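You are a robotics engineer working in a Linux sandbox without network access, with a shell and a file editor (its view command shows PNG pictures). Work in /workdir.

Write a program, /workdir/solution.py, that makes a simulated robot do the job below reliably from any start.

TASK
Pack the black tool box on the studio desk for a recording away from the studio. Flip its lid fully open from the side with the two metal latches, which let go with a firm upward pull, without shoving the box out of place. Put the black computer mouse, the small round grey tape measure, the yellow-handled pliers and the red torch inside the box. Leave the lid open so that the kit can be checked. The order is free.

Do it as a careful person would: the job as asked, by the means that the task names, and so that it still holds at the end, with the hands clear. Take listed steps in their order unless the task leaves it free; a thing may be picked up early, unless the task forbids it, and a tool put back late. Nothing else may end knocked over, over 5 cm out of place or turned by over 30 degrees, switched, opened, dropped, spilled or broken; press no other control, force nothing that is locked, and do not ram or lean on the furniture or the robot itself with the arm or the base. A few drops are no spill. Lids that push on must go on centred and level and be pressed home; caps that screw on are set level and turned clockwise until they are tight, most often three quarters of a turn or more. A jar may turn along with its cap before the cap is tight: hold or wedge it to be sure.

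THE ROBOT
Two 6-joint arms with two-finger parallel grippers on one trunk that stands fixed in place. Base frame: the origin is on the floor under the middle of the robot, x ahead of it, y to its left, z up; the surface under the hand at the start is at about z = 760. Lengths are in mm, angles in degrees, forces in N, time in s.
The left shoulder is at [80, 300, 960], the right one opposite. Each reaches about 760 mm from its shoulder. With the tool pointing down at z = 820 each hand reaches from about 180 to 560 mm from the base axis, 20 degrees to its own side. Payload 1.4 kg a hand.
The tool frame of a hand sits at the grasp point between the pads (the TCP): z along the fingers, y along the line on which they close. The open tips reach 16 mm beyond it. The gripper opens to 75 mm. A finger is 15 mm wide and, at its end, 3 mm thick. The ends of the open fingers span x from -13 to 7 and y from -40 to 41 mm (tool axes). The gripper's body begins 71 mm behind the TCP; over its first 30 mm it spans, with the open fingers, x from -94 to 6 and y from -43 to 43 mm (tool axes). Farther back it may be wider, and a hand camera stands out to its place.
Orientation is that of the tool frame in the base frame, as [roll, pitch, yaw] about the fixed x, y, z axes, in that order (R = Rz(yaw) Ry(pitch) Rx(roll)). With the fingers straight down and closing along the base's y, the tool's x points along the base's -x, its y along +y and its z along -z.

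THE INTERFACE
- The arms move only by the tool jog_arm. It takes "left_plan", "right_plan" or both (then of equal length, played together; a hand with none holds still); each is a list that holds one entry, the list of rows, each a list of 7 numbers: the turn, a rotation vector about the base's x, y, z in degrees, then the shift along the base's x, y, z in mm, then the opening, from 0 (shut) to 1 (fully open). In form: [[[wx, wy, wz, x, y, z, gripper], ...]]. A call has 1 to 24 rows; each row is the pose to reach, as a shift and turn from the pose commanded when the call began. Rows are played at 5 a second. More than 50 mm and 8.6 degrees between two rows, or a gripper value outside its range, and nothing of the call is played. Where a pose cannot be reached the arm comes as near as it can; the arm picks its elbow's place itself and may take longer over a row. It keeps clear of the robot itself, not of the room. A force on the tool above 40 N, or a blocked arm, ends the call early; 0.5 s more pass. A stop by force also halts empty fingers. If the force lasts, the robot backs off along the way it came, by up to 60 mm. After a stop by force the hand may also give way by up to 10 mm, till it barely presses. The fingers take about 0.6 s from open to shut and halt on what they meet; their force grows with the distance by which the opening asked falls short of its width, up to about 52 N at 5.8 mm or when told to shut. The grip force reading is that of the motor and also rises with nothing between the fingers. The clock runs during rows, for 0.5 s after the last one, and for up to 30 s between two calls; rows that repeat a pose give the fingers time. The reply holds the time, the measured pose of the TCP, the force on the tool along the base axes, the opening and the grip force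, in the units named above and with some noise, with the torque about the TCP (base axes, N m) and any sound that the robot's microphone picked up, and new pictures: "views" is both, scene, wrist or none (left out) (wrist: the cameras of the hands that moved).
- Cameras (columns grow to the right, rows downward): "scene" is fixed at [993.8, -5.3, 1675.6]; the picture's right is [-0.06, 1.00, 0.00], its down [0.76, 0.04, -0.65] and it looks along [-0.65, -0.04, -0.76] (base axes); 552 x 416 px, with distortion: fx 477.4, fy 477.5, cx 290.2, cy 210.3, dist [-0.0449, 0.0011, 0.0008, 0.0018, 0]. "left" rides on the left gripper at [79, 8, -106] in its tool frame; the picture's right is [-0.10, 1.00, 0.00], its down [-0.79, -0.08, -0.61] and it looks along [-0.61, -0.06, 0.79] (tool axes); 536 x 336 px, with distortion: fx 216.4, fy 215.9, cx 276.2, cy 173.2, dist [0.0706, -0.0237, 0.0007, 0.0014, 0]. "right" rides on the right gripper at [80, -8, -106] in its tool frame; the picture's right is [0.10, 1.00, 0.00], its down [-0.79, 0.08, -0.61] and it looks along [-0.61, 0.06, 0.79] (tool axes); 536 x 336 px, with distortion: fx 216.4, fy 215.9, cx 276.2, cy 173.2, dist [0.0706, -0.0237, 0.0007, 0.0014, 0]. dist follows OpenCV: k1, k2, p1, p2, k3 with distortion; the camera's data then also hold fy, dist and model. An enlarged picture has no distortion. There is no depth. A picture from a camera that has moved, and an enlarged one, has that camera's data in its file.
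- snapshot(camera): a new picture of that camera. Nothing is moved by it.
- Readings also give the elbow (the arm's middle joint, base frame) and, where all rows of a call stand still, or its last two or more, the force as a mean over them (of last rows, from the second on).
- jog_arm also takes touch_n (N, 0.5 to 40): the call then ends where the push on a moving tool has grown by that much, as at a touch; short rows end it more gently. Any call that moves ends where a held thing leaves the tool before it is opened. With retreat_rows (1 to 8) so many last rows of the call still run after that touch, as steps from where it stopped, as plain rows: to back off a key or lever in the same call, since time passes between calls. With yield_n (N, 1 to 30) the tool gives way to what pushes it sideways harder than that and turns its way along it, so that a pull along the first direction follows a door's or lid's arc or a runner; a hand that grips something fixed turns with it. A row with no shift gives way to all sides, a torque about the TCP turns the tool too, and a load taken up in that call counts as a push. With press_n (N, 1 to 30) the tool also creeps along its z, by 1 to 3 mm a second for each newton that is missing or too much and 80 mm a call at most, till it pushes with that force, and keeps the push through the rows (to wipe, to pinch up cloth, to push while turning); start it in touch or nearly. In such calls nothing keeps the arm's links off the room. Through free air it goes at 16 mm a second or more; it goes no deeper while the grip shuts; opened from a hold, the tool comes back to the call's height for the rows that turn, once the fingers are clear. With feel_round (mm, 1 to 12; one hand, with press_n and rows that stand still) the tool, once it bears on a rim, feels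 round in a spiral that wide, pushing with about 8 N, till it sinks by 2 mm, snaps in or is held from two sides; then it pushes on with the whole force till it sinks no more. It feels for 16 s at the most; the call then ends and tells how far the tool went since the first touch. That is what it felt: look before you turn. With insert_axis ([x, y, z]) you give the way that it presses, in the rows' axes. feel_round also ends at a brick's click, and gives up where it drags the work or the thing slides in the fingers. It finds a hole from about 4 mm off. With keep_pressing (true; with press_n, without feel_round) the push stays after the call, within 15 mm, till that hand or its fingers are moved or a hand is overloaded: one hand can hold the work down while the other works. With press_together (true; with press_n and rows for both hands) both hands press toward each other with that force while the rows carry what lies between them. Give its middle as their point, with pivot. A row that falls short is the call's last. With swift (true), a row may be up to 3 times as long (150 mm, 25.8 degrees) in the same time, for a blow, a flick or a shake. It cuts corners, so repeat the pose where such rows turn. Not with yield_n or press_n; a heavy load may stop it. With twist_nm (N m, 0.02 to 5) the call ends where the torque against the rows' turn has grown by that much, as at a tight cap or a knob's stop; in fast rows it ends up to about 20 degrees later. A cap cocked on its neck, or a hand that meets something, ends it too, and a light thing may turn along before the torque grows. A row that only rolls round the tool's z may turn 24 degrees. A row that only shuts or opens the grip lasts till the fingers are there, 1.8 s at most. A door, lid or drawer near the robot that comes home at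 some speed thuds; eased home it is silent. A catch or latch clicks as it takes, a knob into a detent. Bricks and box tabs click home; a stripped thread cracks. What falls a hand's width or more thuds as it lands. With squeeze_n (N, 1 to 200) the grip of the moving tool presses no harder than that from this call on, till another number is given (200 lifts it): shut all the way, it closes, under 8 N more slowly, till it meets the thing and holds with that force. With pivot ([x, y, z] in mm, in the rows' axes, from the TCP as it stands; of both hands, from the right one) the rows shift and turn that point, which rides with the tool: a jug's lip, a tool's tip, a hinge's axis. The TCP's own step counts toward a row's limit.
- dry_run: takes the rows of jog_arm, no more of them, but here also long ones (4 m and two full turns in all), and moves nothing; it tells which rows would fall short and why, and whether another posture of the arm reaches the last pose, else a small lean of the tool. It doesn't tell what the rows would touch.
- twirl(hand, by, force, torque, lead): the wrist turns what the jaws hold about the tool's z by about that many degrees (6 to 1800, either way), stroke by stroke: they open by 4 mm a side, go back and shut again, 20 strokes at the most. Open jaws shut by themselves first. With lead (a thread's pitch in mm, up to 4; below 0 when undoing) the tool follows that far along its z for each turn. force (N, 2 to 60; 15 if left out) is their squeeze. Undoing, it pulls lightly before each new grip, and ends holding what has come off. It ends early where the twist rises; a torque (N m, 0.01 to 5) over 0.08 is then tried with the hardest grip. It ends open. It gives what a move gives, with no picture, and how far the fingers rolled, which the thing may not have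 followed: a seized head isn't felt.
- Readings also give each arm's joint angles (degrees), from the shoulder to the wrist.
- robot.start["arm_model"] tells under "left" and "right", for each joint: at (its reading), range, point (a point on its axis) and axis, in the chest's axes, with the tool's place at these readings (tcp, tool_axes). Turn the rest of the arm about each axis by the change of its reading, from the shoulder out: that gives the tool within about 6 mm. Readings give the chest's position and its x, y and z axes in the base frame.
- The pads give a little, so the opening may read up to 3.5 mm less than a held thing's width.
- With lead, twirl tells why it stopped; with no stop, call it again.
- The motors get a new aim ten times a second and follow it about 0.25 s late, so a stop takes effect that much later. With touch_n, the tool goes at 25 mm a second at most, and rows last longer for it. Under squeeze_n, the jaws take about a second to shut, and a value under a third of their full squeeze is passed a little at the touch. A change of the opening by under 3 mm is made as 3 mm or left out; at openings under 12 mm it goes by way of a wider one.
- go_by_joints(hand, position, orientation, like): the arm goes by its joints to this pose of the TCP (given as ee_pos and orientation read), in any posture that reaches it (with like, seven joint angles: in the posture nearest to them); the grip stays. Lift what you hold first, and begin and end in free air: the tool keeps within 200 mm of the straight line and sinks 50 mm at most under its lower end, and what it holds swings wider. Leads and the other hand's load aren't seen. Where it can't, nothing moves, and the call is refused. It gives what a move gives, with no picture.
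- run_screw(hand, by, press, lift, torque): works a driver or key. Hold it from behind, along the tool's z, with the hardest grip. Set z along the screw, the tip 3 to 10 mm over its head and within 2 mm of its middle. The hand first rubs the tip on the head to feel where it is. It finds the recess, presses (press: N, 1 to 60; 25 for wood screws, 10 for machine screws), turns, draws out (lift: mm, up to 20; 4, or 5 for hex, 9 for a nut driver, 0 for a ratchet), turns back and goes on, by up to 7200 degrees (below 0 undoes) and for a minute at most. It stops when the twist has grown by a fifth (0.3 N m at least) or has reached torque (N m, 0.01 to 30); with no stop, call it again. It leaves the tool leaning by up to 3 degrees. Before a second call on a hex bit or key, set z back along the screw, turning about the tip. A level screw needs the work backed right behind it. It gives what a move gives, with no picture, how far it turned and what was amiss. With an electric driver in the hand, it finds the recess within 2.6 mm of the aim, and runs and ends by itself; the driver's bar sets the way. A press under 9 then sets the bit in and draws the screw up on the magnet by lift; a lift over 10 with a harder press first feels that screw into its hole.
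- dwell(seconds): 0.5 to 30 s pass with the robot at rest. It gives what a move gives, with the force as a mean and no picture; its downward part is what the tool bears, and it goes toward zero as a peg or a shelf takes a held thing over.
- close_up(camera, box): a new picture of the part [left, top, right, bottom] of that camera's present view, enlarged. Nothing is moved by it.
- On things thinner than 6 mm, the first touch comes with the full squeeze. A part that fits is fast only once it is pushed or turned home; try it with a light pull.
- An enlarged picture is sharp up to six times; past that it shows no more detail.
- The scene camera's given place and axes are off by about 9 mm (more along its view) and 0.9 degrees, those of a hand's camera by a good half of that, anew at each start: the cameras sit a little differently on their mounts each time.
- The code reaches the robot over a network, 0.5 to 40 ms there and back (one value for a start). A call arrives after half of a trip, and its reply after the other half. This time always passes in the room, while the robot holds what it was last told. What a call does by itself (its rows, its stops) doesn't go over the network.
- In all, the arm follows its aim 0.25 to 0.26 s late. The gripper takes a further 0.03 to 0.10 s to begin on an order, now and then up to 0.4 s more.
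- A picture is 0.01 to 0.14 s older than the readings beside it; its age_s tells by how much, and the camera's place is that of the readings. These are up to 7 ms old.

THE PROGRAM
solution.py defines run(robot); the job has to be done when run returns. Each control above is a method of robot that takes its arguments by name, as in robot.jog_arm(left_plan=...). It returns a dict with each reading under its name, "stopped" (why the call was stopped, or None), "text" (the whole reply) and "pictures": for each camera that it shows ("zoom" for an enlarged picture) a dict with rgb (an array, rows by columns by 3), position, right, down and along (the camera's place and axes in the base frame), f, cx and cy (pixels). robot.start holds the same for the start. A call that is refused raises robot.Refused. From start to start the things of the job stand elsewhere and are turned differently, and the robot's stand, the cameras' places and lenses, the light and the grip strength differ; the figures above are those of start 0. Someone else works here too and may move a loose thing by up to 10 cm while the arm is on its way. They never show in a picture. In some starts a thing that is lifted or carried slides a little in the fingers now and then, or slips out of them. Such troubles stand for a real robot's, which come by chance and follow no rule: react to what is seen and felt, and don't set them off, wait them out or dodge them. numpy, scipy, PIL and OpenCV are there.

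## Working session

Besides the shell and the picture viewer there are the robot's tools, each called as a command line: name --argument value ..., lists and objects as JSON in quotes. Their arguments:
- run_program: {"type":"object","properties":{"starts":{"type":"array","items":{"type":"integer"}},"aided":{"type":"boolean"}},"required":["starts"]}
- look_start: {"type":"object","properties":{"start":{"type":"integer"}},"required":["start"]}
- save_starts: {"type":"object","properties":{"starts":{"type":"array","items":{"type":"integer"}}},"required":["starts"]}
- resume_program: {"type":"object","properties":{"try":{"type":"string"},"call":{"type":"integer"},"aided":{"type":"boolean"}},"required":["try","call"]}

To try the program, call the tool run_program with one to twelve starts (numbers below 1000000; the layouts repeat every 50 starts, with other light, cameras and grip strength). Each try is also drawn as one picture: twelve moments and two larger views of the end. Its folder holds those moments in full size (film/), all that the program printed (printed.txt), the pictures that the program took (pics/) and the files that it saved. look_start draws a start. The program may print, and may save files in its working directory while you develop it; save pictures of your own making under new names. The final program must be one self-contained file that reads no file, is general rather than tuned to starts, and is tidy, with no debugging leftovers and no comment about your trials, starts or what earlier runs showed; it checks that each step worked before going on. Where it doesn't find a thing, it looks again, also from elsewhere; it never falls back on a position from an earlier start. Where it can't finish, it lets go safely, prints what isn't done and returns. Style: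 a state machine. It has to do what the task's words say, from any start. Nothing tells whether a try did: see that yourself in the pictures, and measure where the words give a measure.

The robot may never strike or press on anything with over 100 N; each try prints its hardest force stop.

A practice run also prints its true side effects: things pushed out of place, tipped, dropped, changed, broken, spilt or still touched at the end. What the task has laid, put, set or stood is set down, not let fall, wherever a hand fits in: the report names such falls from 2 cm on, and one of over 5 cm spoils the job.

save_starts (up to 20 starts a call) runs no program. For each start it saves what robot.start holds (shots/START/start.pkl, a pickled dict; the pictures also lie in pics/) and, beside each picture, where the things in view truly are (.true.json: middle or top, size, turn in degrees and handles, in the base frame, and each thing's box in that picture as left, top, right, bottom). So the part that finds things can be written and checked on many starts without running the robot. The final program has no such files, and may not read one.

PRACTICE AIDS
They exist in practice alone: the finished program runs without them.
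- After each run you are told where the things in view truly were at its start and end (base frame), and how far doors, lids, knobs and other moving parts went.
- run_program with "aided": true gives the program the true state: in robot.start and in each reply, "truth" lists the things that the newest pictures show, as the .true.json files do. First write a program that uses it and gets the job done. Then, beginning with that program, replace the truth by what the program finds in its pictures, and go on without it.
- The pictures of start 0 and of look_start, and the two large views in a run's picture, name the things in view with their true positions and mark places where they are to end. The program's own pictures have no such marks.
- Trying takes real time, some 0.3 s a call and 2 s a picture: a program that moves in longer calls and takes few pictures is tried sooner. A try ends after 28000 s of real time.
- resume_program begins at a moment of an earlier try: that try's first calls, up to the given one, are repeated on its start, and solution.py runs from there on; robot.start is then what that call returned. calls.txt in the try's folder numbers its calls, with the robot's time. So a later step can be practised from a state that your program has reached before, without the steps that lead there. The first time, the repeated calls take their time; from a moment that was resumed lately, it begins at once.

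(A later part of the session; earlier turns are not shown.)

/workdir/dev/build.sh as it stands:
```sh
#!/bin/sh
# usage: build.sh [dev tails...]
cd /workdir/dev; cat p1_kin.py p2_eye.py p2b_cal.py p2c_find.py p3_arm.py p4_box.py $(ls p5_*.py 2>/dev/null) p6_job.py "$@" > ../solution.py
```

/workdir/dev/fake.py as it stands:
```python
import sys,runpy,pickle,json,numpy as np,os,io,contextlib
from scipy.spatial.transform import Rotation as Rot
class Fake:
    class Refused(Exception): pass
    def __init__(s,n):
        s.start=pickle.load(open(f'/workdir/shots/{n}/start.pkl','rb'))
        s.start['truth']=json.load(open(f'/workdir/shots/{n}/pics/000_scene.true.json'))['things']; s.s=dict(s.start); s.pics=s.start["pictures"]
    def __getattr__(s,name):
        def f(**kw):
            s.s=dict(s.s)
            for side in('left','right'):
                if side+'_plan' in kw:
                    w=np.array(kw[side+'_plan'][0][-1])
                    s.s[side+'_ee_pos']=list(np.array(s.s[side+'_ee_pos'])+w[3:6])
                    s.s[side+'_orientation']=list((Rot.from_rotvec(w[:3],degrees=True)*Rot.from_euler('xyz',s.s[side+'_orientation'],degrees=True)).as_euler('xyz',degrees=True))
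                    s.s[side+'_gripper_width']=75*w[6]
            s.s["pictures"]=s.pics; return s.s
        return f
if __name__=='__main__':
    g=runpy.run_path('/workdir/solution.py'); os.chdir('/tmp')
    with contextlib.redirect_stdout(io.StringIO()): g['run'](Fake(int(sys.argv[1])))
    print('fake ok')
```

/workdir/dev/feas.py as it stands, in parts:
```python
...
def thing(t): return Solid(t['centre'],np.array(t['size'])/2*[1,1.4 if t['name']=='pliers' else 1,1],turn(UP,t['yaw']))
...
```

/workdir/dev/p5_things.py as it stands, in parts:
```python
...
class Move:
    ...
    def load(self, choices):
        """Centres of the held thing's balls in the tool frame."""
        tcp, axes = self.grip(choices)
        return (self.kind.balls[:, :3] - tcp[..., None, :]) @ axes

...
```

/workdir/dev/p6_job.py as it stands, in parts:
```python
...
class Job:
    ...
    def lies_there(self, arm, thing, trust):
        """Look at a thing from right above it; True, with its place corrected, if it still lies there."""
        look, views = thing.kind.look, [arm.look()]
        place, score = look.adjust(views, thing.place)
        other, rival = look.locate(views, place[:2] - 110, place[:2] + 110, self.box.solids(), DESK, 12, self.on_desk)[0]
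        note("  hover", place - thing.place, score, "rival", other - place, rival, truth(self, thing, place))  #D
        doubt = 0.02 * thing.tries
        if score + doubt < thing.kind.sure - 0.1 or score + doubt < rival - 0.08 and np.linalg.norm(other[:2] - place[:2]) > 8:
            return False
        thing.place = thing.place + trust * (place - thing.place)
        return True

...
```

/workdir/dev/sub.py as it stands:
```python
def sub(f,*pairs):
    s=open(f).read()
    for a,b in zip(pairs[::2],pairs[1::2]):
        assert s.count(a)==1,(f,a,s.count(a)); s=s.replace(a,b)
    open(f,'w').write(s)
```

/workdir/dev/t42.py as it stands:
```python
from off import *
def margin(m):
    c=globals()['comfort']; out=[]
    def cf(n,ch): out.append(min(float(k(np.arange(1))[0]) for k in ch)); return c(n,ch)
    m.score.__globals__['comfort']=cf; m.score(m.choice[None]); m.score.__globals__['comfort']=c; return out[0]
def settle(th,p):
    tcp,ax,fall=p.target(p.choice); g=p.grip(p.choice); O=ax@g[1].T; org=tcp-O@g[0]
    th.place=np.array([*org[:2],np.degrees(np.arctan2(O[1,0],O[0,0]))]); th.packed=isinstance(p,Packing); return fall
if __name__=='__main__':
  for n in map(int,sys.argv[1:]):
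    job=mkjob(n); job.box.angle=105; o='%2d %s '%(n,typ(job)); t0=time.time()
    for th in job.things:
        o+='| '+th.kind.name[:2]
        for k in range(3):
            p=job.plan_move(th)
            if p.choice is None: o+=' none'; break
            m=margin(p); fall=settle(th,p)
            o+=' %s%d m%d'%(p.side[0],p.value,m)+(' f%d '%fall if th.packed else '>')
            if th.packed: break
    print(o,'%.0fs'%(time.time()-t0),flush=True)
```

```bash
cd /workdir; cut -c1-210 runs/063_start20/printed.txt | head -90
```

```text
pliers Packing right [  0.3  11.3  -5.5 -19.8  54.6 -97.5  19.1  16.2  93.7  49.5 -19.6] -38.66 loss 21.23 fall 48.33
torch Packing right [   1.    13.3  -30.     7.4   65.5 -108.1   16.3   61.6   79.9   47.4  -10.6] -21.55 loss 6.08 fall 37.06
  hover [ 2.2 12.8 -0.7] 0.5 rival [-0.   0.1  0. ] 0.49 true z [ 0. 44.] tilt 0 [ -5.2 -18.7  -1.1]
  hover [-0.8  0.4 -0. ] 0.49 rival [  0.9 -12.6   0.2] 0.47 true z [ 0. 44.] tilt 0 [ -4.4 -19.1  -1.1]
  down [-1.9  0.5 -2.7] dz 2.4 114.34
  grip 29.1 [-1.8  0.2  0.1]
  over 29.1 true z [107. 244.] tilt 37 
  set 28.8 [ 1.4 -3.9 13.4] true z [ -2. 133.] tilt 36 
  left true z [ 4. 48.] tilt 0 [ -0.9 -10.6  -3.4]
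  spot 2 True torch [  3.1  17.5 358.6] 0.52 true z [ 4. 48.] tilt 0 [ -4.1 -28.1  -2. ]
mouse Packing right [ -0.3  26.8  20.    5.4  70.1 -96.1 -51.3  66.2 141.    5.3 -49.3] -80.46 loss 71.65 fall 35.63
pliers Packing right [   0.1    3.4    6.8   -2.9   58.8 -110.1  -22.8   30.6   82.4   44.   -26. ] -39.48 loss 22.23 fall 48.51
  hover [ 1.4  0.4 -0.3] 0.66 rival [ 0.   0.1 -0.1] 0.66 true z [-2. 17.] tilt 1 [-17.8  -3.7  -1.2]
  hover [-0.6  2.   0.1] 0.63 rival [-0.1 -0.2 -0. ] 0.63 true z [-2. 17.] tilt 1 [-17.2  -5.7  -1.4]
  down [ 0.5 -0.6  2.3] dz -2.37 74.98
  grip 49.3 [0.8 0.  3.5]
  over 49.3 true z [115. 242.] tilt 49 
  set 49.3 [ 2.8 -3.   2.5] true z [-10. 115.] tilt 49 
  left true z [ 2. 21.] tilt 1 [ -8.9 -12.   -9.9]
  spot 2 True pliers [  1.8   1.5 352.4] 0.71 true z [ 2. 21.] tilt 1 [-10.6 -13.5  -2.3]
mouse Packing right [  -0.4   29.4   20.    16.    69.6 -109.2  -50.7   59.7   91.6   38.3  -39.8] -67.6 loss 52.08 fall 27.57
tape measure Packing right [   0.4  -23.8   -7.4   -0.5   59.4 -117.1   -6.2   64.8   72.8   46.8  -15.1] -5.57 loss 0.0 fall 33.41
  hover [0.9 6.9 1.2] 0.31 rival [ 1.4 -1.8 -1.2] 0.31 true z [ 0. 67.] tilt 1 [ -6.7  -9.2 178.6]
  hover [ 0.   0.5 -0.1] 0.32 rival [   0.1    0.  -180.2] 0.32 true z [ 0. 67.] tilt 1 [ -6.7  -9.7 178.7]
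  down [-1.  0. -1.] dz 0.45 119.15
  grip 32.2 [1.4 2.  0. ]
  over 32.2 true z [140. 236.] tilt 69 
  set 32.2 [ 1.7 -3.6 -1.2] true z [ 16. 111.] tilt 71 
  left true z [-7. 91.] tilt 113 [-19.9 -75.1 -67.3]
  spot 2 True tape measure [ 58.9 -48.7 329.1] 0.22 true z [-7. 91.] tilt 113 [-78.8 -26.5 -36.5]
  spot 3 True tape measure [ 56.4 -48.6 346. ] 0.21 true z [-7. 91.] tilt 113 [-76.2 -26.5 -53.3]
  spot 4 True tape measure [-67.7  57.1 116.1] 0.19 true z [-7. 91.] tilt 113 [  47.9 -132.2  176.5]
  spot 2 True tape measure [ 31.3 101.3 177.3] 0.26 true z [-7. 91.] tilt 113 [ -51.2 -176.5  115.4]
  spot 3 True tape measure [-79.  185.4 165.4] 0.25 true z [-7. 91.] tilt 113 [ 59.1  99.4 127.2]
  spot 4 True tape measure [-78.6 182.8 341.8] 0.33 true z [-7. 91.] tilt 113 [ 58.7 102.  -49.1]
  spot 2 False tape measure [-31.1 356.9 344.8] 0.27 true z [-7. 91.] tilt 113 [ 11.2 -72.  -52.1]
  spot 3 False tape measure [150.1 407.9 422.5] 0.29 true z [-7. 91.] tilt 113 [-169.9 -123.1 -129.9]
  spot 4 False tape measure [-151.   197.3  223.3] 0.29 true z [-7. 91.] tilt 113 [131.1  87.6  69.4]
mouse Staging right [  -0.7   29.2   20.    15.5   89.5  474.5 -148.2   13.5] -97.83 loss 76.19 fall 0.0
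mouse Packing left None -inf loss inf fall False
== 372 find t 791
  spot 2 False mouse [-0.1 -0.3 -0.6] 0.56 true z [ 0. 38.] tilt 0 [ -9.3 -14.    7.4]
mouse Packing left None -inf loss inf fall False
== 380 find t 819
  spot 2 False mouse [-1.3 -0.7  2.3] 0.53 true z [ 0. 38.] tilt 0 [ -8.  -13.3   5.1]
mouse Packing right [  -0.6   28.3   20.    13.    58.6 -105.6   21.5   80.4   62.7   50.5    2.7] -60.24 loss 38.3 fall 53.19
  hover [ 2.4 -1.3 -3.2] 0.36 rival [ 102.9 -111.  -253.8] 0.44 true z [ 0. 38.] tilt 0 [-10.4 -12.1   8.3]
  hover [14.   2.5  1.7] 0.32 rival [  14.   -26.4 -248.8] 0.46 true z [ 0. 38.] tilt 0 [-24.4 -14.6   6.6]
  down [ 13.1 -12.9   2. ] dz -10.97 13.76
pick: the fingers met something over the mouse
== 399 recover t 864
box fit [ 0.7  2.8 -0.1] 105.63 0.29 0.23
box fit [-2.  3.  0.] 105.0 0.36 0.16
== 410 find t 887
  spot 2 False mouse [-8.7 -2.8  4.6] 0.59 true z [ 0. 38.] tilt 0 [ -8.7 -10.5   2.8]
mouse Staging right [  -0.3   29.3   20.    12.3   83.1  354.2 -295.4   59.6] -35.61 loss 15.13 fall 0.0
  hover [ 1.9  5.5 -4. ] 0.41 rival [ 0.2  0.  -0.7] 0.42 true z [ 0. 38.] tilt 0 [-10.6 -15.9   6.8]
  hover [ 14.  -12.7  -0. ] 0.28 rival [ 16.1  14.  -29. ] 0.45 true z [ 0. 38.] tilt 0 [-24.6  -3.3   6.9]
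  down [-2.1  4.2 -3.7] dz 5.43 13.76
  call 434 STOP row 2 (right hand): the held thing left the tool
  grip 0.0 [0. 0. 0.]
pick: the mouse is not in the hand
== 434 recover t 938
  adrift left [ 0.9 -0.7 -0.5]
  adrift right [ 0.5 -0.5 -7.7]
box fit [ 4.8 -3.6 -1.1] 105.99 0.29 0.16
box fit [-1.8 -2.2 -0.5] 104.84 0.39 0.2
== 449 finish t 966
box fit [ 8.2 -1.9 -0.9] 107.32 0.3 0.14
box fit [-6.8 -0.6 -0.2] 103.51 0.34 0.22
== 463 done t 1022
Not done: the mouse is not in the box.
```

View /workdir/runs/063_start20/film.png

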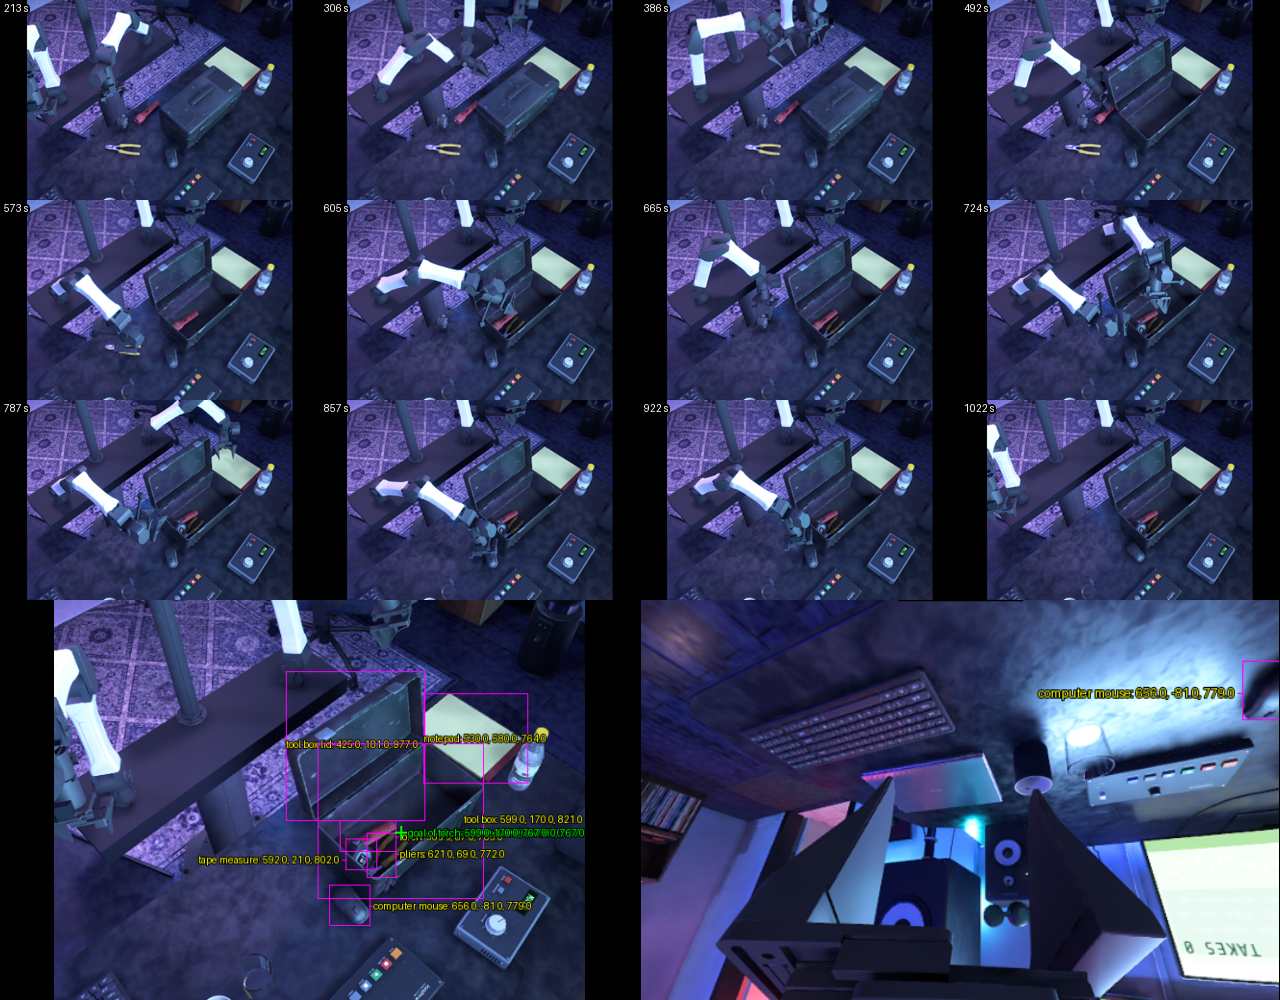

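```bash
cd /workdir/dev; cat t45.py; cat off.py | head -60; ls -la --time-style=full-iso ../runs/063_start20 | cut -c30-; ls ../runs/063_start20/pics | wc -l; ls -la --time-style=full-iso ../runs/063_start20/pics | sed -n '4p;$p'
```

```text
# offline: whole choose logic with the truth, routes included
from off import *
from t42 import margin
import off
off.VERBOSE=0
def sim(n):
    job=mkjob(n); o='%2d %s '%(n,typ(job)); t0=time.time()
    for t in job.things: t.seen=True
    for _ in range(60):
        st=job.choose()
        if st=='find': job.thing.seen=True; continue
        if st=='choose': continue
        if st=='finish': break
        if st=='unlatch':
            l,b=job.plan_unlatch(); l2,p=job.plan_lid(); o+='[%s %d %d lid%d] '%(type(b).__name__[0],l.value,b.value,l2.value); job.box.angle=105; continue
        th,p=job.thing,job.move; m=margin(p); arm=job.arms[p.side]; r=''
        try:
            job.park(arm.other); arm.opening=OPEN; job.go(arm,inverse(arm.side,*backed(*p.hold(),p.choice[4]),nearest=True))
            arm.opening=th.kind.width; arm.play([arm.goal]); arm.load=np.c_[p.load(p.choice),th.kind.balls[:,3]]; th.held=True
            job.go(arm,inverse(arm.side,*backed(*p.target(p.choice)[:2],*p.WAY_OUT[-1]),nearest=True))
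        except Failed as e: r='NOPATH'
        arm.load=np.zeros((0,4)); th.held=False; arm.opening=OPEN
        tcp,ax,fall=p.target(p.choice); g=p.grip(p.choice); O=ax@g[1].T; org=tcp-O@g[0]
        th.place=np.array([*org[:2],np.degrees(np.arctan2(O[1,0],O[0,0]))]); th.packed=isinstance(p,Packing); th.waits=True
        o+='%s%s:%s%d m%d%s%s '%(th.kind.name[:2],"'"*th.tries,p.side[0],p.value,m,(' f%d s%d'%(fall,np.degrees(np.arccos(min(O[2,2],1)))) if th.packed else '>'),r)+'| '
        try: job.park(arm)
        except Failed: o+='NOPARK '; arm.play([own(arm.side,PARK)])
    print(o,''.join('MISSING '+t.kind.name for t in job.things if not t.packed),'%.0fs'%(time.time()-t0),flush=True)
if __name__=='__main__':
    for n in map(int,sys.argv[1:]): sim(n)
# offline planning with the truth:  from off import *;  job=mkjob(layout)
import sys,os,json,pickle,time
for f in ('p1_kin.py','p2_eye.py','p2b_cal.py','p2c_find.py','p3_arm.py','p4_box.py','p5_things.py','p6_job.py','tail_log.py'): exec(open('/workdir/dev/'+f).read())
sys.path.insert(0,'/workdir/dev')
from fake import Fake
def allT(s):
    A={}
    for c in ['left','right','scene']:
        for t in json.load(open(f'/workdir/shots/{s%50}/pics/000_{c}.true.json'))['things']: A[t['name']]=t
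    return A
TN={'mouse':('computer mouse',90),'tape measure':('tape measure',0),'torch':('torch',0),'pliers':('pliers',0)}
def mkjob(n):
    T=allT(n); R=Logged(Fake(n)); R.aided=False; job=Job(R); job.box=Box([*T['tool box']['centre'][:2],T['tool box']['yaw']])
    job.home=job.box.place.copy()
    for t in job.things: a,b=TN[t.kind.name]; t.place=np.array([*T[a]['centre'][:2],T[a]['yaw']+b],float)
    c=np.array([*T['tumbler']['centre'][:2],DESK])
    job.bystanders=[Solid(c,(0,0,68),radius=45),Solid(c+[30,-120,0],(0,0,68),radius=45),Solid(c+[100,900,0],(0,0,193),radius=36)]
    job.brink=Solid(apply(about(2,-3),(-500,0,0))+(c[0]-316,0,DESK),(500,2000,500),about(2,-3))
    for s,a in job.arms.items(): a.play([own(s,PARK)])
    return job
def typ(job):
    y=wrap(job.box.place[2]); return 'A' if -135<y<-45 else 'B' if 45<y<135 else 'C'

 4096 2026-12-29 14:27:09.255607504 +0000 .
 4096 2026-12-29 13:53:59.815523593 +0000 ..
 9155 1970-01-01 00:00:00.000000000 +0000 calls.txt
27643 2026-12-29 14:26:31.706096100 +0000 ckpt.pkl
 4096 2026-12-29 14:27:09.151607500 +0000 film
26888 1970-01-01 00:00:00.000000000 +0000 film.png
61611 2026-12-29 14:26:31.691605920 +0000 log.pkl
 4096 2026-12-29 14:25:59.547724648 +0000 pics
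 4935 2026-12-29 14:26:31.671605919 +0000 printed.txt
27557 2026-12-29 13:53:59.825745277 +0000 solution.py
160
-rw-r--r-- 1 agent agent    276 1970-01-01 00:00:00.000000000 +0000 254_right.json
-rw-r--r-- 1 agent agent 257101 1970-01-01 00:00:00.000000000 +0000 499_right.png
```

```bash
cd /workdir/dev; cat p2_eye.py p2c_find.py
```

```text
# ---------------------------------------------------------------- pictures

GRIPPER_OUTLINE = np.array([(210, 128), (232, 128), (240, 245), (310, 245), (312, 135), (342, 135),
                            (480, 260), (470, 336), (80, 336), (70, 255)])
CHANNELS = {"grey": ((1 / 3, 1 / 3, 1 / 3), 0.012), "red": ((1, -0.7, -0.3), 0.07), "yellow": ((0.4, 0.6, -1), 0.07)}


def blur(image, sigma):
    return cv2.GaussianBlur(image, (0, 0), sigma)


def reading_pose(reply, side):
    return (np.array(reply[side + "_ee_pos"], float),
            Rotation.from_euler("xyz", reply[side + "_orientation"], degrees=True).as_matrix())


class View:
    """A hand camera's picture without distortion; `position` and `axes` are set by the calibration."""

    def __init__(self, side, reply):
        picture = reply["pictures"][side]
        tcp, tool = reading_pose(reply, side)
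        self.side, self.q = side, inverse(side, tcp, tool, nearest=True)
        self.position = np.array(picture["position"], float)
        self.axes = np.stack([picture["right"], picture["down"], picture["along"]], 1).astype(float)
        self.mount = (tool.T @ (self.position - tcp), tool.T @ self.axes)
        self.focal = np.array([picture["f"], picture.get("fy", picture["f"])], float)
        self.middle = np.array([picture["cx"], picture["cy"]], float)
        lens = np.array([[self.focal[0], 0, self.middle[0]], [0, self.focal[1], self.middle[1]], [0, 0, 1]])
        height, width = picture["rgb"].shape[:2]
        maps = cv2.initUndistortRectifyMap(lens, np.array(picture.get("dist", np.zeros(5)), float), None, lens,
                                           (width, height), cv2.CV_32FC1)
        self.rgb = cv2.remap(np.ascontiguousarray(picture["rgb"]), *maps, cv2.INTER_CUBIC, None, cv2.BORDER_REPLICATE)
        self.mask = ((maps[0] > 2) & (maps[0] < width - 3) & (maps[1] > 2) & (maps[1] < height - 3)).astype(np.uint8)
        cv2.fillPoly(self.mask, [GRIPPER_OUTLINE], 0)
        self.fields = {}

    def pixels(self, points):
        seen = (points - self.position) @ self.axes
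        return (seen[..., :2] / np.maximum(seen[..., 2:], 1) * self.focal + self.middle).astype(np.float32)

    def shows(self, points, screens=(), margin=15):
        pixels = self.pixels(points)
        inside = ((pixels > -margin) & (pixels < np.add(self.mask.shape[::-1], margin))).all(1)
        return inside & ~np.any([screen.hides(self.position, points) for screen in screens], 0)

    def field(self, channel, sigma):
        if (channel, sigma) not in self.fields:
            self.fields[channel, sigma] = edge_field(self.edges(channel), self.mask, sigma)
        return self.fields[channel, sigma]

    def slopes(self, channel):
        image = blur(np.log(self.rgb.astype(np.float32) + 10) @ np.float32(CHANNELS[channel][0]), 0.9)
        return cv2.Scharr(image, -1, 1, 0) / 32, cv2.Scharr(image, -1, 0, 1) / 32

    def edges(self, channel):
        """Edge strength times (cos, sin) of twice the edge's angle, so that its polarity does not matter."""
        gx, gy = self.slopes(channel)
        norm = 3.0 * blur(gx * gx + gy * gy, 3.5) + CHANNELS[channel][1] ** 2
        return np.dstack([(gx * gx - gy * gy) / norm, 2 * gx * gy / norm])

    def busy(self):
        """How much goes on near each pixel, beside the mask."""
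        square = np.hypot(*self.slopes("grey")) ** 2
        return np.dstack([blur(square / (square + 0.06 ** 2), 2) * self.mask, self.mask]).astype(np.float32)

    def features(self):
        """Rays and descriptors of the picture's distinctive points."""
        grey = (255 * np.sqrt(self.rgb.mean(2) / 255)).astype(np.uint8)
        points, found = cv2.SIFT_create(1500, contrastThreshold=0.012).detectAndCompute(grey, self.mask)
        if len(points) < 2:
            return np.zeros((2, 3)), np.zeros((2, 128), np.float32)
        flat = (np.array([point.pt for point in points]) - self.middle) / self.focal
        return np.c_[flat, np.ones(len(flat))], np.sqrt(found / found.sum(1, keepdims=True))


# ------------------------------------------------------------ edge matching
# A shape is a table of edge pieces: point, tangent, facing, rounding radius
# and the cosine down to which the piece faces the camera.

def edge(corners, facing, radius=0.0, limit=0.1, step=10.0):
    """Pieces along a polyline; `facing` is a direction or a function of the points."""
    corners = np.array(corners, float)
    run = np.r_[0, np.cumsum(np.linalg.norm(np.diff(corners, axis=0), axis=1))]
    stops = np.linspace(0, run[-1], max(int(round(run[-1] / step)), 1) + 1)
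    ends = np.stack([np.interp(stops, run, column) for column in corners.T], 1)
    points = (ends[1:] + ends[:-1]) / 2
    faces = unit(facing(points) if callable(facing) else np.tile(facing, (len(points), 1)))
    return np.c_[points, unit(np.diff(ends, axis=0)), faces, np.tile([radius, limit], (len(points), 1))]


def mirrored(shape, axis):
    flip = np.ones(11)
    flip[[axis, axis + 3, axis + 6]] = -1
    return np.vstack([shape, shape * flip])


def edge_field(edges, mask, sigma):
    soft = blur(edges * mask[..., None], sigma) * (1 + sigma * sigma) ** 0.4 if sigma else edges * mask[..., None]
    return np.dstack([soft, mask]).astype(np.float32)


def project_edges(shape, centres, axes, view):
    """Pixels, picture normals and weights of a shape's pieces, for a stack of poses."""
    shape = shape.astype(np.float32)
    point, tangent, facing, (radius, limit) = shape[:, :3], shape[:, 3:6], shape[:, 6:9], shape[:, 9:].T
    back = np.swapaxes(axes, -1, -2)
    ray = point - apply(back, view.position - centres).astype(np.float32)[:, None]
    depth = np.sqrt(np.einsum("nek,nek->ne", ray, ray))
    normal = np.cross(tangent, ray)
    length = np.sqrt(np.einsum("nek,nek->ne", normal, normal)) + 1e-6
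    side = np.einsum("nek,ek->ne", normal, facing) / length
    shown = np.where(radius > 0, abs(side), -np.einsum("nek,ek->ne", ray, facing) / depth) > limit
    to_camera = (back @ view.axes).astype(np.float32)
    seen = (ray + normal * (np.sign(side) * radius / length)[..., None]) @ to_camera
    normal = (normal @ to_camera)[..., :2]
    pixels = seen[..., :2] / np.maximum(seen[..., 2:], 1) * np.float32(view.focal) + np.float32(view.middle)
    return pixels, normal, shown * length / depth * np.minimum(1, 330 / depth)


def edge_support(shape, centres, axes, view, field):
    """For each piece of the shape: how much edge the picture shows along it, and how much it could show."""
    pixels, normal, weight = project_edges(shape, centres, axes, view)
    found = cv2.remap(field, pixels, None, cv2.INTER_LINEAR)
    nx, ny = normal[..., 0], normal[..., 1]
    along = (found[..., 0] * (nx * nx - ny * ny) + found[..., 1] * 2 * nx * ny) / (nx * nx + ny * ny + 1e-6)
    return weight * along, weight * found[..., 2]


# ------------------------------------------------------------------ shapes
# A thing's frame has its origin on the surface under it and x along its length.

def arc(centre, radius, plane, start=0, end=360):
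    angle = np.radians(np.linspace(start, end, 25))
    return np.array(centre) + radius * (np.outer(np.cos(angle), np.eye(3)[plane[0]]) + np.outer(np.sin(angle), np.eye(3)[plane[1]]))


def fourfold(*pieces):
    return mirrored(mirrored(np.vstack(pieces), 0), 1)


def placed(shape, origin, axes):
    """A shape in another frame."""
    return np.c_[shape[:, :3] @ axes.T + origin, shape[:, 3:6] @ axes.T, shape[:, 6:9] @ axes.T, shape[:, 9:]]


def mouse_shape():
    core = np.vstack([arc((29, 0, 10), 11, (0, 1), 0, 90), [(5, 10, 17)], arc((-24.3, 0, 16), 13.8, (0, 1), 90, 180)])
    outline = edge(core, lambda p: p * [1, 1, 0] - np.clip(p, [-24.3, 0, 0], [29, 0, 0]), 16, 0, step=8)
    wheel = edge([(17.5, 0, 32.5), (17.5, 3.7, 32.5), (36, 3.7, 29.5), (36, 0, 29.5)], UP, limit=0.3, step=5)
    return mirrored(np.vstack([outline, wheel]), 1)


def tape_shape():
    hub = np.array([0, 0, 33.5])
    rim = edge(arc(hub + [0, 16, 0], 25, (0, 2), -50, 230), lambda p: unit((p - hub) * [1, 0, 1]) + [0, 1, 0], 4.5, 0.5, step=14)
    face = edge(arc(hub + [0, 17.5, 0], 28, (0, 2)), (0, 1, 0), limit=0.25, step=14)
    ends = [edge([hub - [0, 12, 0], hub + [0, 12, 0]], (s, 0, 0), 34.3, 0.3, step=8) for s in (-1, 1)]
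    return np.vstack([mirrored(np.vstack([rim, face]), 1)] + ends)


def torch_shape():
    return mirrored(np.vstack([edge([(-78, 0, 15), (18, 0, 18.5)], (0, 1, 0), 16, 0, step=16),
                               edge([(45, 0, 22), (80, 0, 22)], (0, 1, 0), 22.5, 0, step=12),
                               edge([(-76, 0, 15), (-76, 12, 15)], (-1, 0, 0), 8, 0, step=6),
                               edge([(74, 0, 22), (74, 18, 22)], (1, 0, 0), 10, 0, step=9)]), 1)


def handle_shape(side):
    sides = [edge([(-80, 20.5 * side, 8), (-35, 20.7 * side, 8), (12, 15.4 * side, 8)], (0, s, 0), 7.9, 0, step=16) for s in (-1, 1)]
    ends = [edge([(x, y * side - 4, 8), (x, y * side + 4, 8)], (x, 0, 0), 2, 0, step=4) for x, y in ((-83.6, 20.5), (16.4, 14.9))]
    return np.vstack(sides + ends)


def round_shape(rings, walls):
    """An upright round thing from its rings (height, radius) and straight walls (from, to, radius)."""
    return np.vstack([edge(arc((0, 0, z), r, (0, 1)), UP, limit=-2, step=14) for z, r in rings]
                     + [edge([(0, 0, a), (0, 0, b)], (s, 0, 0), r, -1, step=14) for a, b, r in walls for s in (-1, 1)])


# The box's x runs along its hinge, its y from the latches to the hinge.
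BODY_EDGES = fourfold(edge([(0, 98.5, 0), (120, 98.5, 0)], (0, 1, 0), step=30),
                      edge([(193.5, 0, 0), (193.5, 80, 0)], (1, 0, 0), step=27),
                      edge([(178, 81.8, 15), (183.3, 87.1, 120)], (1, 1, 0), 16.7, 0.6, step=26),
                      edge([(0, 103.9, 123), (85, 103.9, 123)], (0, 1, 0), step=21),
                      edge([(150, 103.9, 123), (180, 103.9, 123)], (0, 1, 0), step=30),
                      edge([(198.6, 0, 123), (198.6, 85, 123)], (1, 0, 0), step=21))
LID_EDGES = fourfold(edge([(0, 92.3, 161.7), (175, 92.3, 161.7)], (0, 1, 1), 10.9, 0.6, step=25),
                     edge([(187.7, 0, 161.7), (187.7, 80, 161.7)], (1, 0, 1), 10.9, 0.6, step=20),
                     edge([(99.7, 0, 178.4), (99.7, 55, 178.4)], UP, step=27),
                     edge([(179.7, 0, 178.4), (179.7, 55, 178.4)], UP, step=27),
                     edge([(108, 63.7, 178.4), (170, 63.7, 178.4)], UP, step=21),
                     edge([(0, 5.5, 191.5), (60, 5.5, 191.5)], (0, 1, 0), 5.5, 0.4, step=12))
RIM_EDGES = fourfold(edge([(0, 102.5, 123.5), (180, 102.5, 123.5)], UP, limit=0.2, step=20),
                     edge([(197.5, 0, 123.5), (197.5, 85, 123.5)], UP, limit=0.2, step=14))
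LATCH = [(94, -105.5, 143), (94, -105.5, 108), (132, -105.5, 108), (132, -105.5, 143), (94, -105.5, 143)]
LATCH_EDGES = mirrored(np.vstack([edge(LATCH, (0, -1, 0), step=12),
                                  edge([(0, -101, 129), (32, -101, 129)], (0, -1, 0.3), step=12),
                                  edge([(110, 104.4, 125), (148, 104.4, 125)], (0, 1, 0.3), step=6)]), 0)
OPEN_LID_EDGES = np.vstack([LID_EDGES, RIM_EDGES * np.where(np.arange(11) == 8, -1, 1),
                            mirrored(edge(LATCH, (0, -1, 0), step=12), 0),
                            mirrored(edge(np.minimum(LATCH[:4], (999, 0, 122)), (0, 1, 0), step=12), 0)])


# ----------------------------------------------------------------- finding

def frames(places, level=DESK):
    """Origins and axes of places given as (x, y, yaw)."""
    return np.c_[places[:, :2], np.full(len(places), level)], about(2, places[:, 2])


def agreement(shape, channel, sigma, views, origins, axes, screens=(), margin=15):
    """For each pose, how well the views bear the shape out; a few strong edges count less than a whole outline."""
    found, shown = total = np.zeros((2, len(origins), len(shape)), np.float32)
    middles = origins + apply(axes, shape[:, :3].mean(0))
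    for view in views:
        seen = np.flatnonzero(view.shows(middles, screens, margin))
        for part in np.split(seen, np.arange(1500, len(seen), 1500)) if len(seen) else ():
            total[:, part] += edge_support(shape, origins[part], axes[part], view, view.field(channel, sigma))
    support = 1 - np.exp(-4 * np.maximum(found / (shown + 0.05), -0.2))
    return (support * np.sqrt(shown)).sum(1) / (np.sqrt(shown).sum(1) + 0.35 * len(shape))


class Look:
    """How a kind of thing shows in pictures; `clear` are the half sizes of an oval of plain desk round it.

    It is sought in steps of (x, y, yaw), and looks much the same again after a turn by `period`.
    """

    def __init__(self, shape, channel="grey", clear=None, step=(9, 9, 15), period=180):
        self.shape, self.channel, self.step, self.period = shape, channel, np.array(step, float), period
        self.ring = None if clear is None else arc((0, 0, 0), 1, (0, 1))[1::2] * (*clear, 0)

    def clutter(self, views, origins, axes, screens):
        total = np.tile([0.3, 1.0], (len(origins), 1))
        for view in views if self.ring is not None else ():
            seen = np.flatnonzero(view.shows(origins + 20 * UP, screens))
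            for part in np.split(seen, np.arange(9000, len(seen), 9000)) if len(seen) else ():
                pixels = view.pixels(origins[part, None] + self.ring @ np.swapaxes(axes[part], 1, 2))
                total[part] += cv2.remap(view.busy, pixels, None, cv2.INTER_LINEAR).sum(1)
        return np.maximum(total[:, 0] / total[:, 1] - 0.3, 0)

    def score(self, views, places, sigma, screens=(), level=DESK, tidy=0.6):
        poses = frames(places, level)
        value = agreement(self.shape[::1 + (sigma > 2)], self.channel, sigma, views, *poses, screens)
        return value - tidy * self.clutter(views, *poses, screens) if tidy else value

    def refine(self, views, places, screens=(), level=DESK, keep=8):
        """The best distinct places (x, y, yaw) near the given ones, with their scores, best first."""
        for sigma, spread, count in ((1.2, 0.6 * self.step, 3 * keep), (0.6, 2.0, keep)):
            places = polish(lambda x: self.score(views, x, sigma, screens, level, 0), places, spread, 5, 40)[0]
            values = self.score(views, places, sigma, screens, level)
            best = np.argsort(-values)[:count] if sigma > 1 else peaks(places[:, :2], values, 40, count)
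            places, values = places[best], values[best]
        return list(zip(places, values))

    def adjust(self, views, place):
        """The best place very near a known one, and its score."""
        bounds = place - (14, 14, 4), place + (14, 14, 4)
        for sigma, spread in ((1.2, (7, 7, 2)), (0.6, (2, 2, 1))):
            place = climb(lambda x: self.score(views, x, sigma, tidy=0), place[None], spread, 5, 6, 100, *bounds)[0]
        return place, self.score(views, place[None], 0.6)[0]

    def locate(self, views, low, high, screens=(), level=DESK, tries=60, allowed=None):
        """The best places between two corners that lie outside the screens."""
        places = grid(*map(np.arange, (*low, 0), (*np.add(high, 1), self.period), self.step))
        places = places[allowed(places)] if allowed else places
        for screen in screens:
            places = places[screen.distance(frames(places, level + 10)[0]) > 10]
        if not len(places):
            return [(np.zeros(3), -1.0)]
        values = self.score(views, places, 2.5, screens, level, 0.4)
        places = places[peaks(places[:, :2], values, 3 * self.step[0], tries)]
        reverse = 2 * apply(about(2, places[:, 2]), self.shape[:, :3].mean(0) * (1, 1, 0)) + (0, 0, 180)
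        return self.refine(views, np.vstack([places, places + reverse]), screens, level)


def desk_brink(views):
    """The space off the desk's near edge."""
    line = edge([(0, -420, 0), (0, 340, 0)], UP, limit=-2, step=25)
    places = grid(np.arange(150, 380, 2), [0], np.arange(-8, 8, 0.4))
    x, _, yaw = places[np.argmax(agreement(line, "grey", 1.2, views, *frames(places), margin=900) + places[:, 0] / 1000)]
    return Solid(apply(about(2, yaw), (-500, 0, 0)) + (x, 0, DESK), (500, 2000, 500), about(2, yaw))


BOX_LOOK = Look(np.vstack([BODY_EDGES, LID_EDGES]), step=(14, 14, 5))
CUP_LOOK = Look(round_shape([(92, 38)], [(8, 88, 38)]), step=(7, 7, 180))
BOTTLE_LOOK = Look(round_shape([(212, 15)], [(10, 150, 32), (195, 212, 15)]), step=(7, 7, 180))
```

```bash
cd /workdir/dev; export OMP_NUM_THREADS=1 OPENBLAS_NUM_THREADS=1; mkdir -p /tmp/snap && cp p*.py off.py t45.py t42.py tail_log.py /tmp/snap/ 
nohup python3 t45.py 3 5 7 13 15 19 23 24 28 32 33 34 37 > /tmp/s1.txt 2>&1 &
nohup python3 t45.py 38 41 42 46 48 49 22 30 44 25 27 35 0 1 2 4 6 8 9 11 12 14 16 17 18 26 29 31 36 40 43 45 47 > /tmp/s2.txt 2>&1 &
python3 - <<'E'
import pickle,numpy as np,cv2
st,log=pickle.load(open('/workdir/runs/063_start20/log.pkl','rb'))
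ims=[(i+215,c,p['rgb']) for i,(n,k,r) in enumerate(log) for c,p in r.get('pictures',{}).items() if n=='snapshot']
print([(i,c) for i,c,_ in ims if i>370])
sel=[x for x in ims if 384<x[0]<432 and x[1]=='right']
print([x[0] for x in sel])
g=lambda im:(255*(im/255.)**.55).astype(np.uint8)
rows=[np.hstack([g(x[2]) for x in (sel+sel)[i:i+3]]) for i in range(0,min(len(sel),9),3)]
cv2.imwrite('/workdir/view/v.png',np.vstack(rows)[...,::-1])
E
head -3 ../runs/058_start52/printed.txt; tail -2 ../runs/058_start52/calls.txt
```

```text
[(374, 'right'), (376, 'right'), (382, 'right'), (384, 'right'), (391, 'right'), (395, 'right'), (401, 'left'), (404, 'right'), (406, 'left'), (408, 'right'), (412, 'right'), (414, 'right'), (422, 'right'), (429, 'right'), (440, 'left'), (443, 'right'), (445, 'left'), (447, 'right'), (451, 'left'), (453, 'right'), (457, 'left'), (460, 'right')]
[391, 395, 404, 408, 412, 414, 422, 429]
The kit is in the box and the lid is open.
253 562.5 s jog_arm
254 566.5 s jog_arm
```

View /workdir/view/v.png

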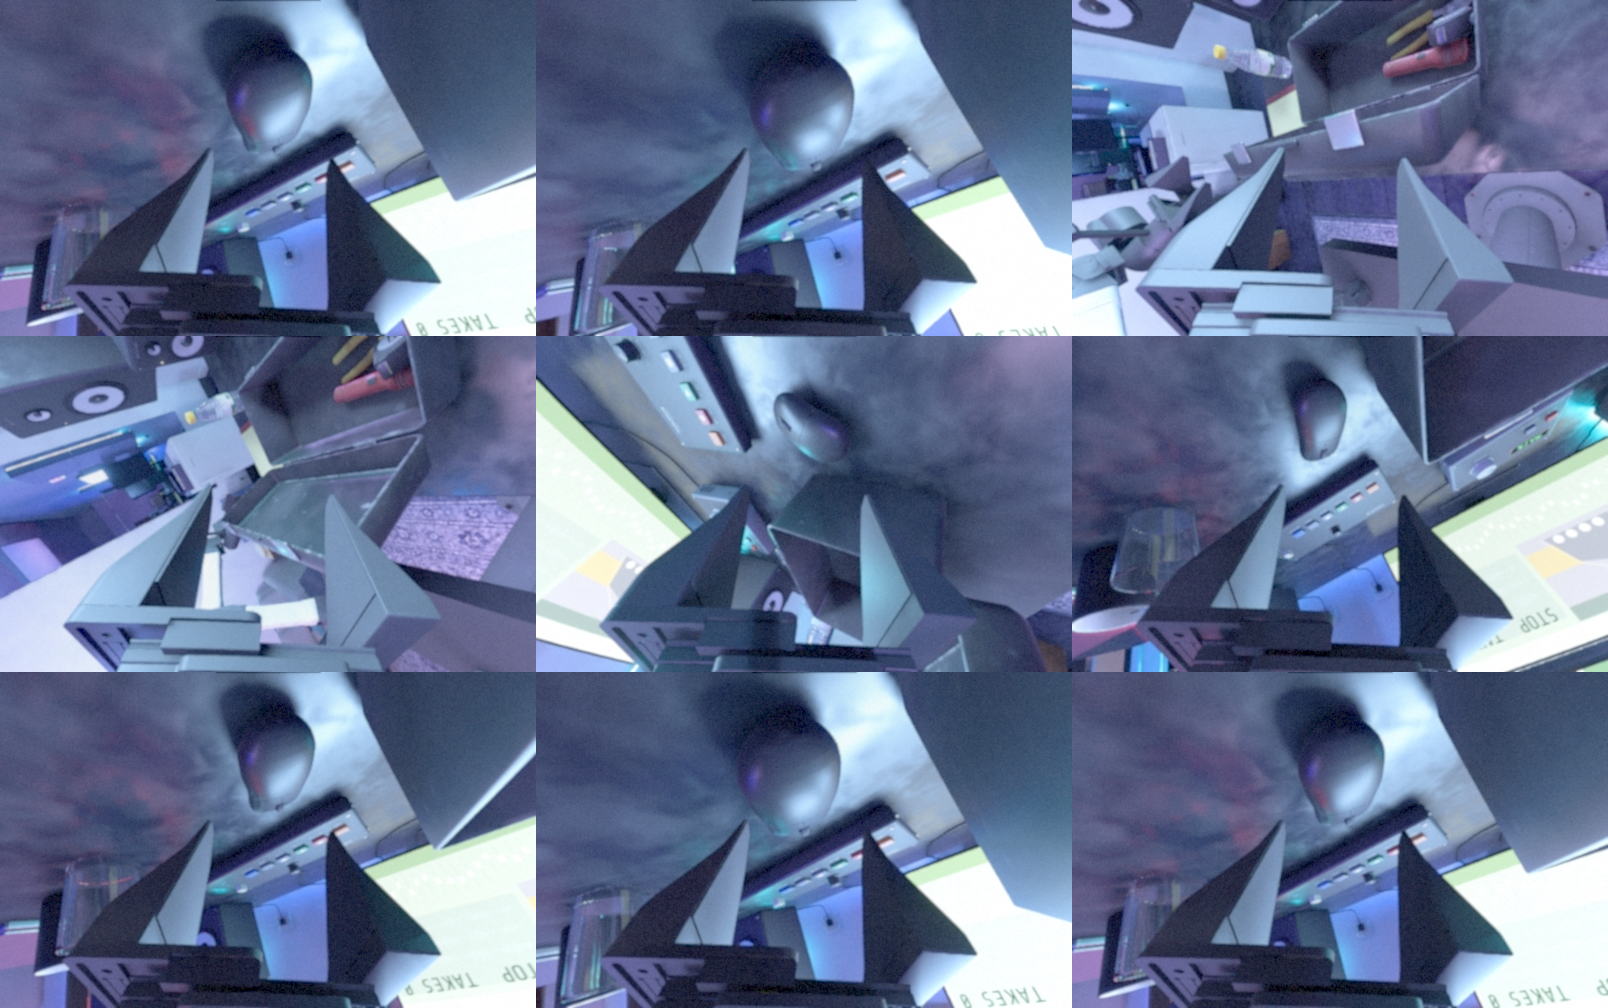

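```bash
cd /workdir/dev; export OMP_NUM_THREADS=1 OPENBLAS_NUM_THREADS=1
python3 - <<'E'
from sub import sub
sub('p6_job.py','''        thing.place = thing.place + trust * (place - thing.place)
''','''        thing.place = thing.place + np.interp(score - thing.kind.sure, (-0.08, 0.08), (0, trust)) * (place - thing.place)
''')
E
sleep 420; cat /tmp/s1.txt /tmp/s2.txt
```

```text
 3 B ta:l17 m18> | [K 17 8 lid15] pl:r16 m13 f9 s23 | to:r2 m8> | to:l12 m11 f0 s2 | mo:r16 m17> | mo:l19 m18 f2 s12 | ta:l20 m17 f0 s1 |   186s
 5 B ta:l15 m14> | [K 17 5 lid14] pl:l20 m19 f0 s0 | to:l19 m18 f0 s4 | mo:r8 m12 f20 s14 | ta:l17 m18 f7 s15 |   90s
 7 B [K 17 8 lid14] pl:r-8 m12 f33 s24 | to:r-14 m5 f33 s49 | mo:r-4 m12 f32 s46 | ta:r0 m11 f27 s7 |   99s
38 B ta:l12 m17> | [K 17 8 lid15] pl:r10 m10 f11 s19 | to:r8 m10 f15 s34 | mo:r5 m15 f26 s45 | ta:l10 m12 f6 s14 |   90s
41 B [K 17 8 lid16] pl:r18 m17> | pl:l21 m18 f0 s0 | to:l19 m18 f1 s8 | mo:r16 m17> | mo:l14 m17 f15 s6 | ta:l14 m12 f0 s0 |   94s
42 B [K 17 7 lid15] pl:r14 m15 f14 s34 | to:r11 m14 f18 s19 | mo:r6 m13 f25 s46 | ta:r4 m13 f19 s14 |   90s
46 B ta:l17 m18> | [K 17 8 lid16] pl:l19 m18 f0 s0 | to:l15 m18 f5 s14 | mo:r19 m18> | mo:l14 m18 f13 s4 | ta:l19 m17 f1 s6 |   122s
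```

```bash
cd /workdir/dev; for p in $(pgrep -f t45.py); do renice -n 19 -p $p >/dev/null; done; echo "VERBOSE=1; DEV_PATIENCE=8" > state.py; ./build.sh state.py tail_log.py; python3 -m py_compile ../solution.py
```

```text
bash: renice: command not found
bash: renice: command not found
```

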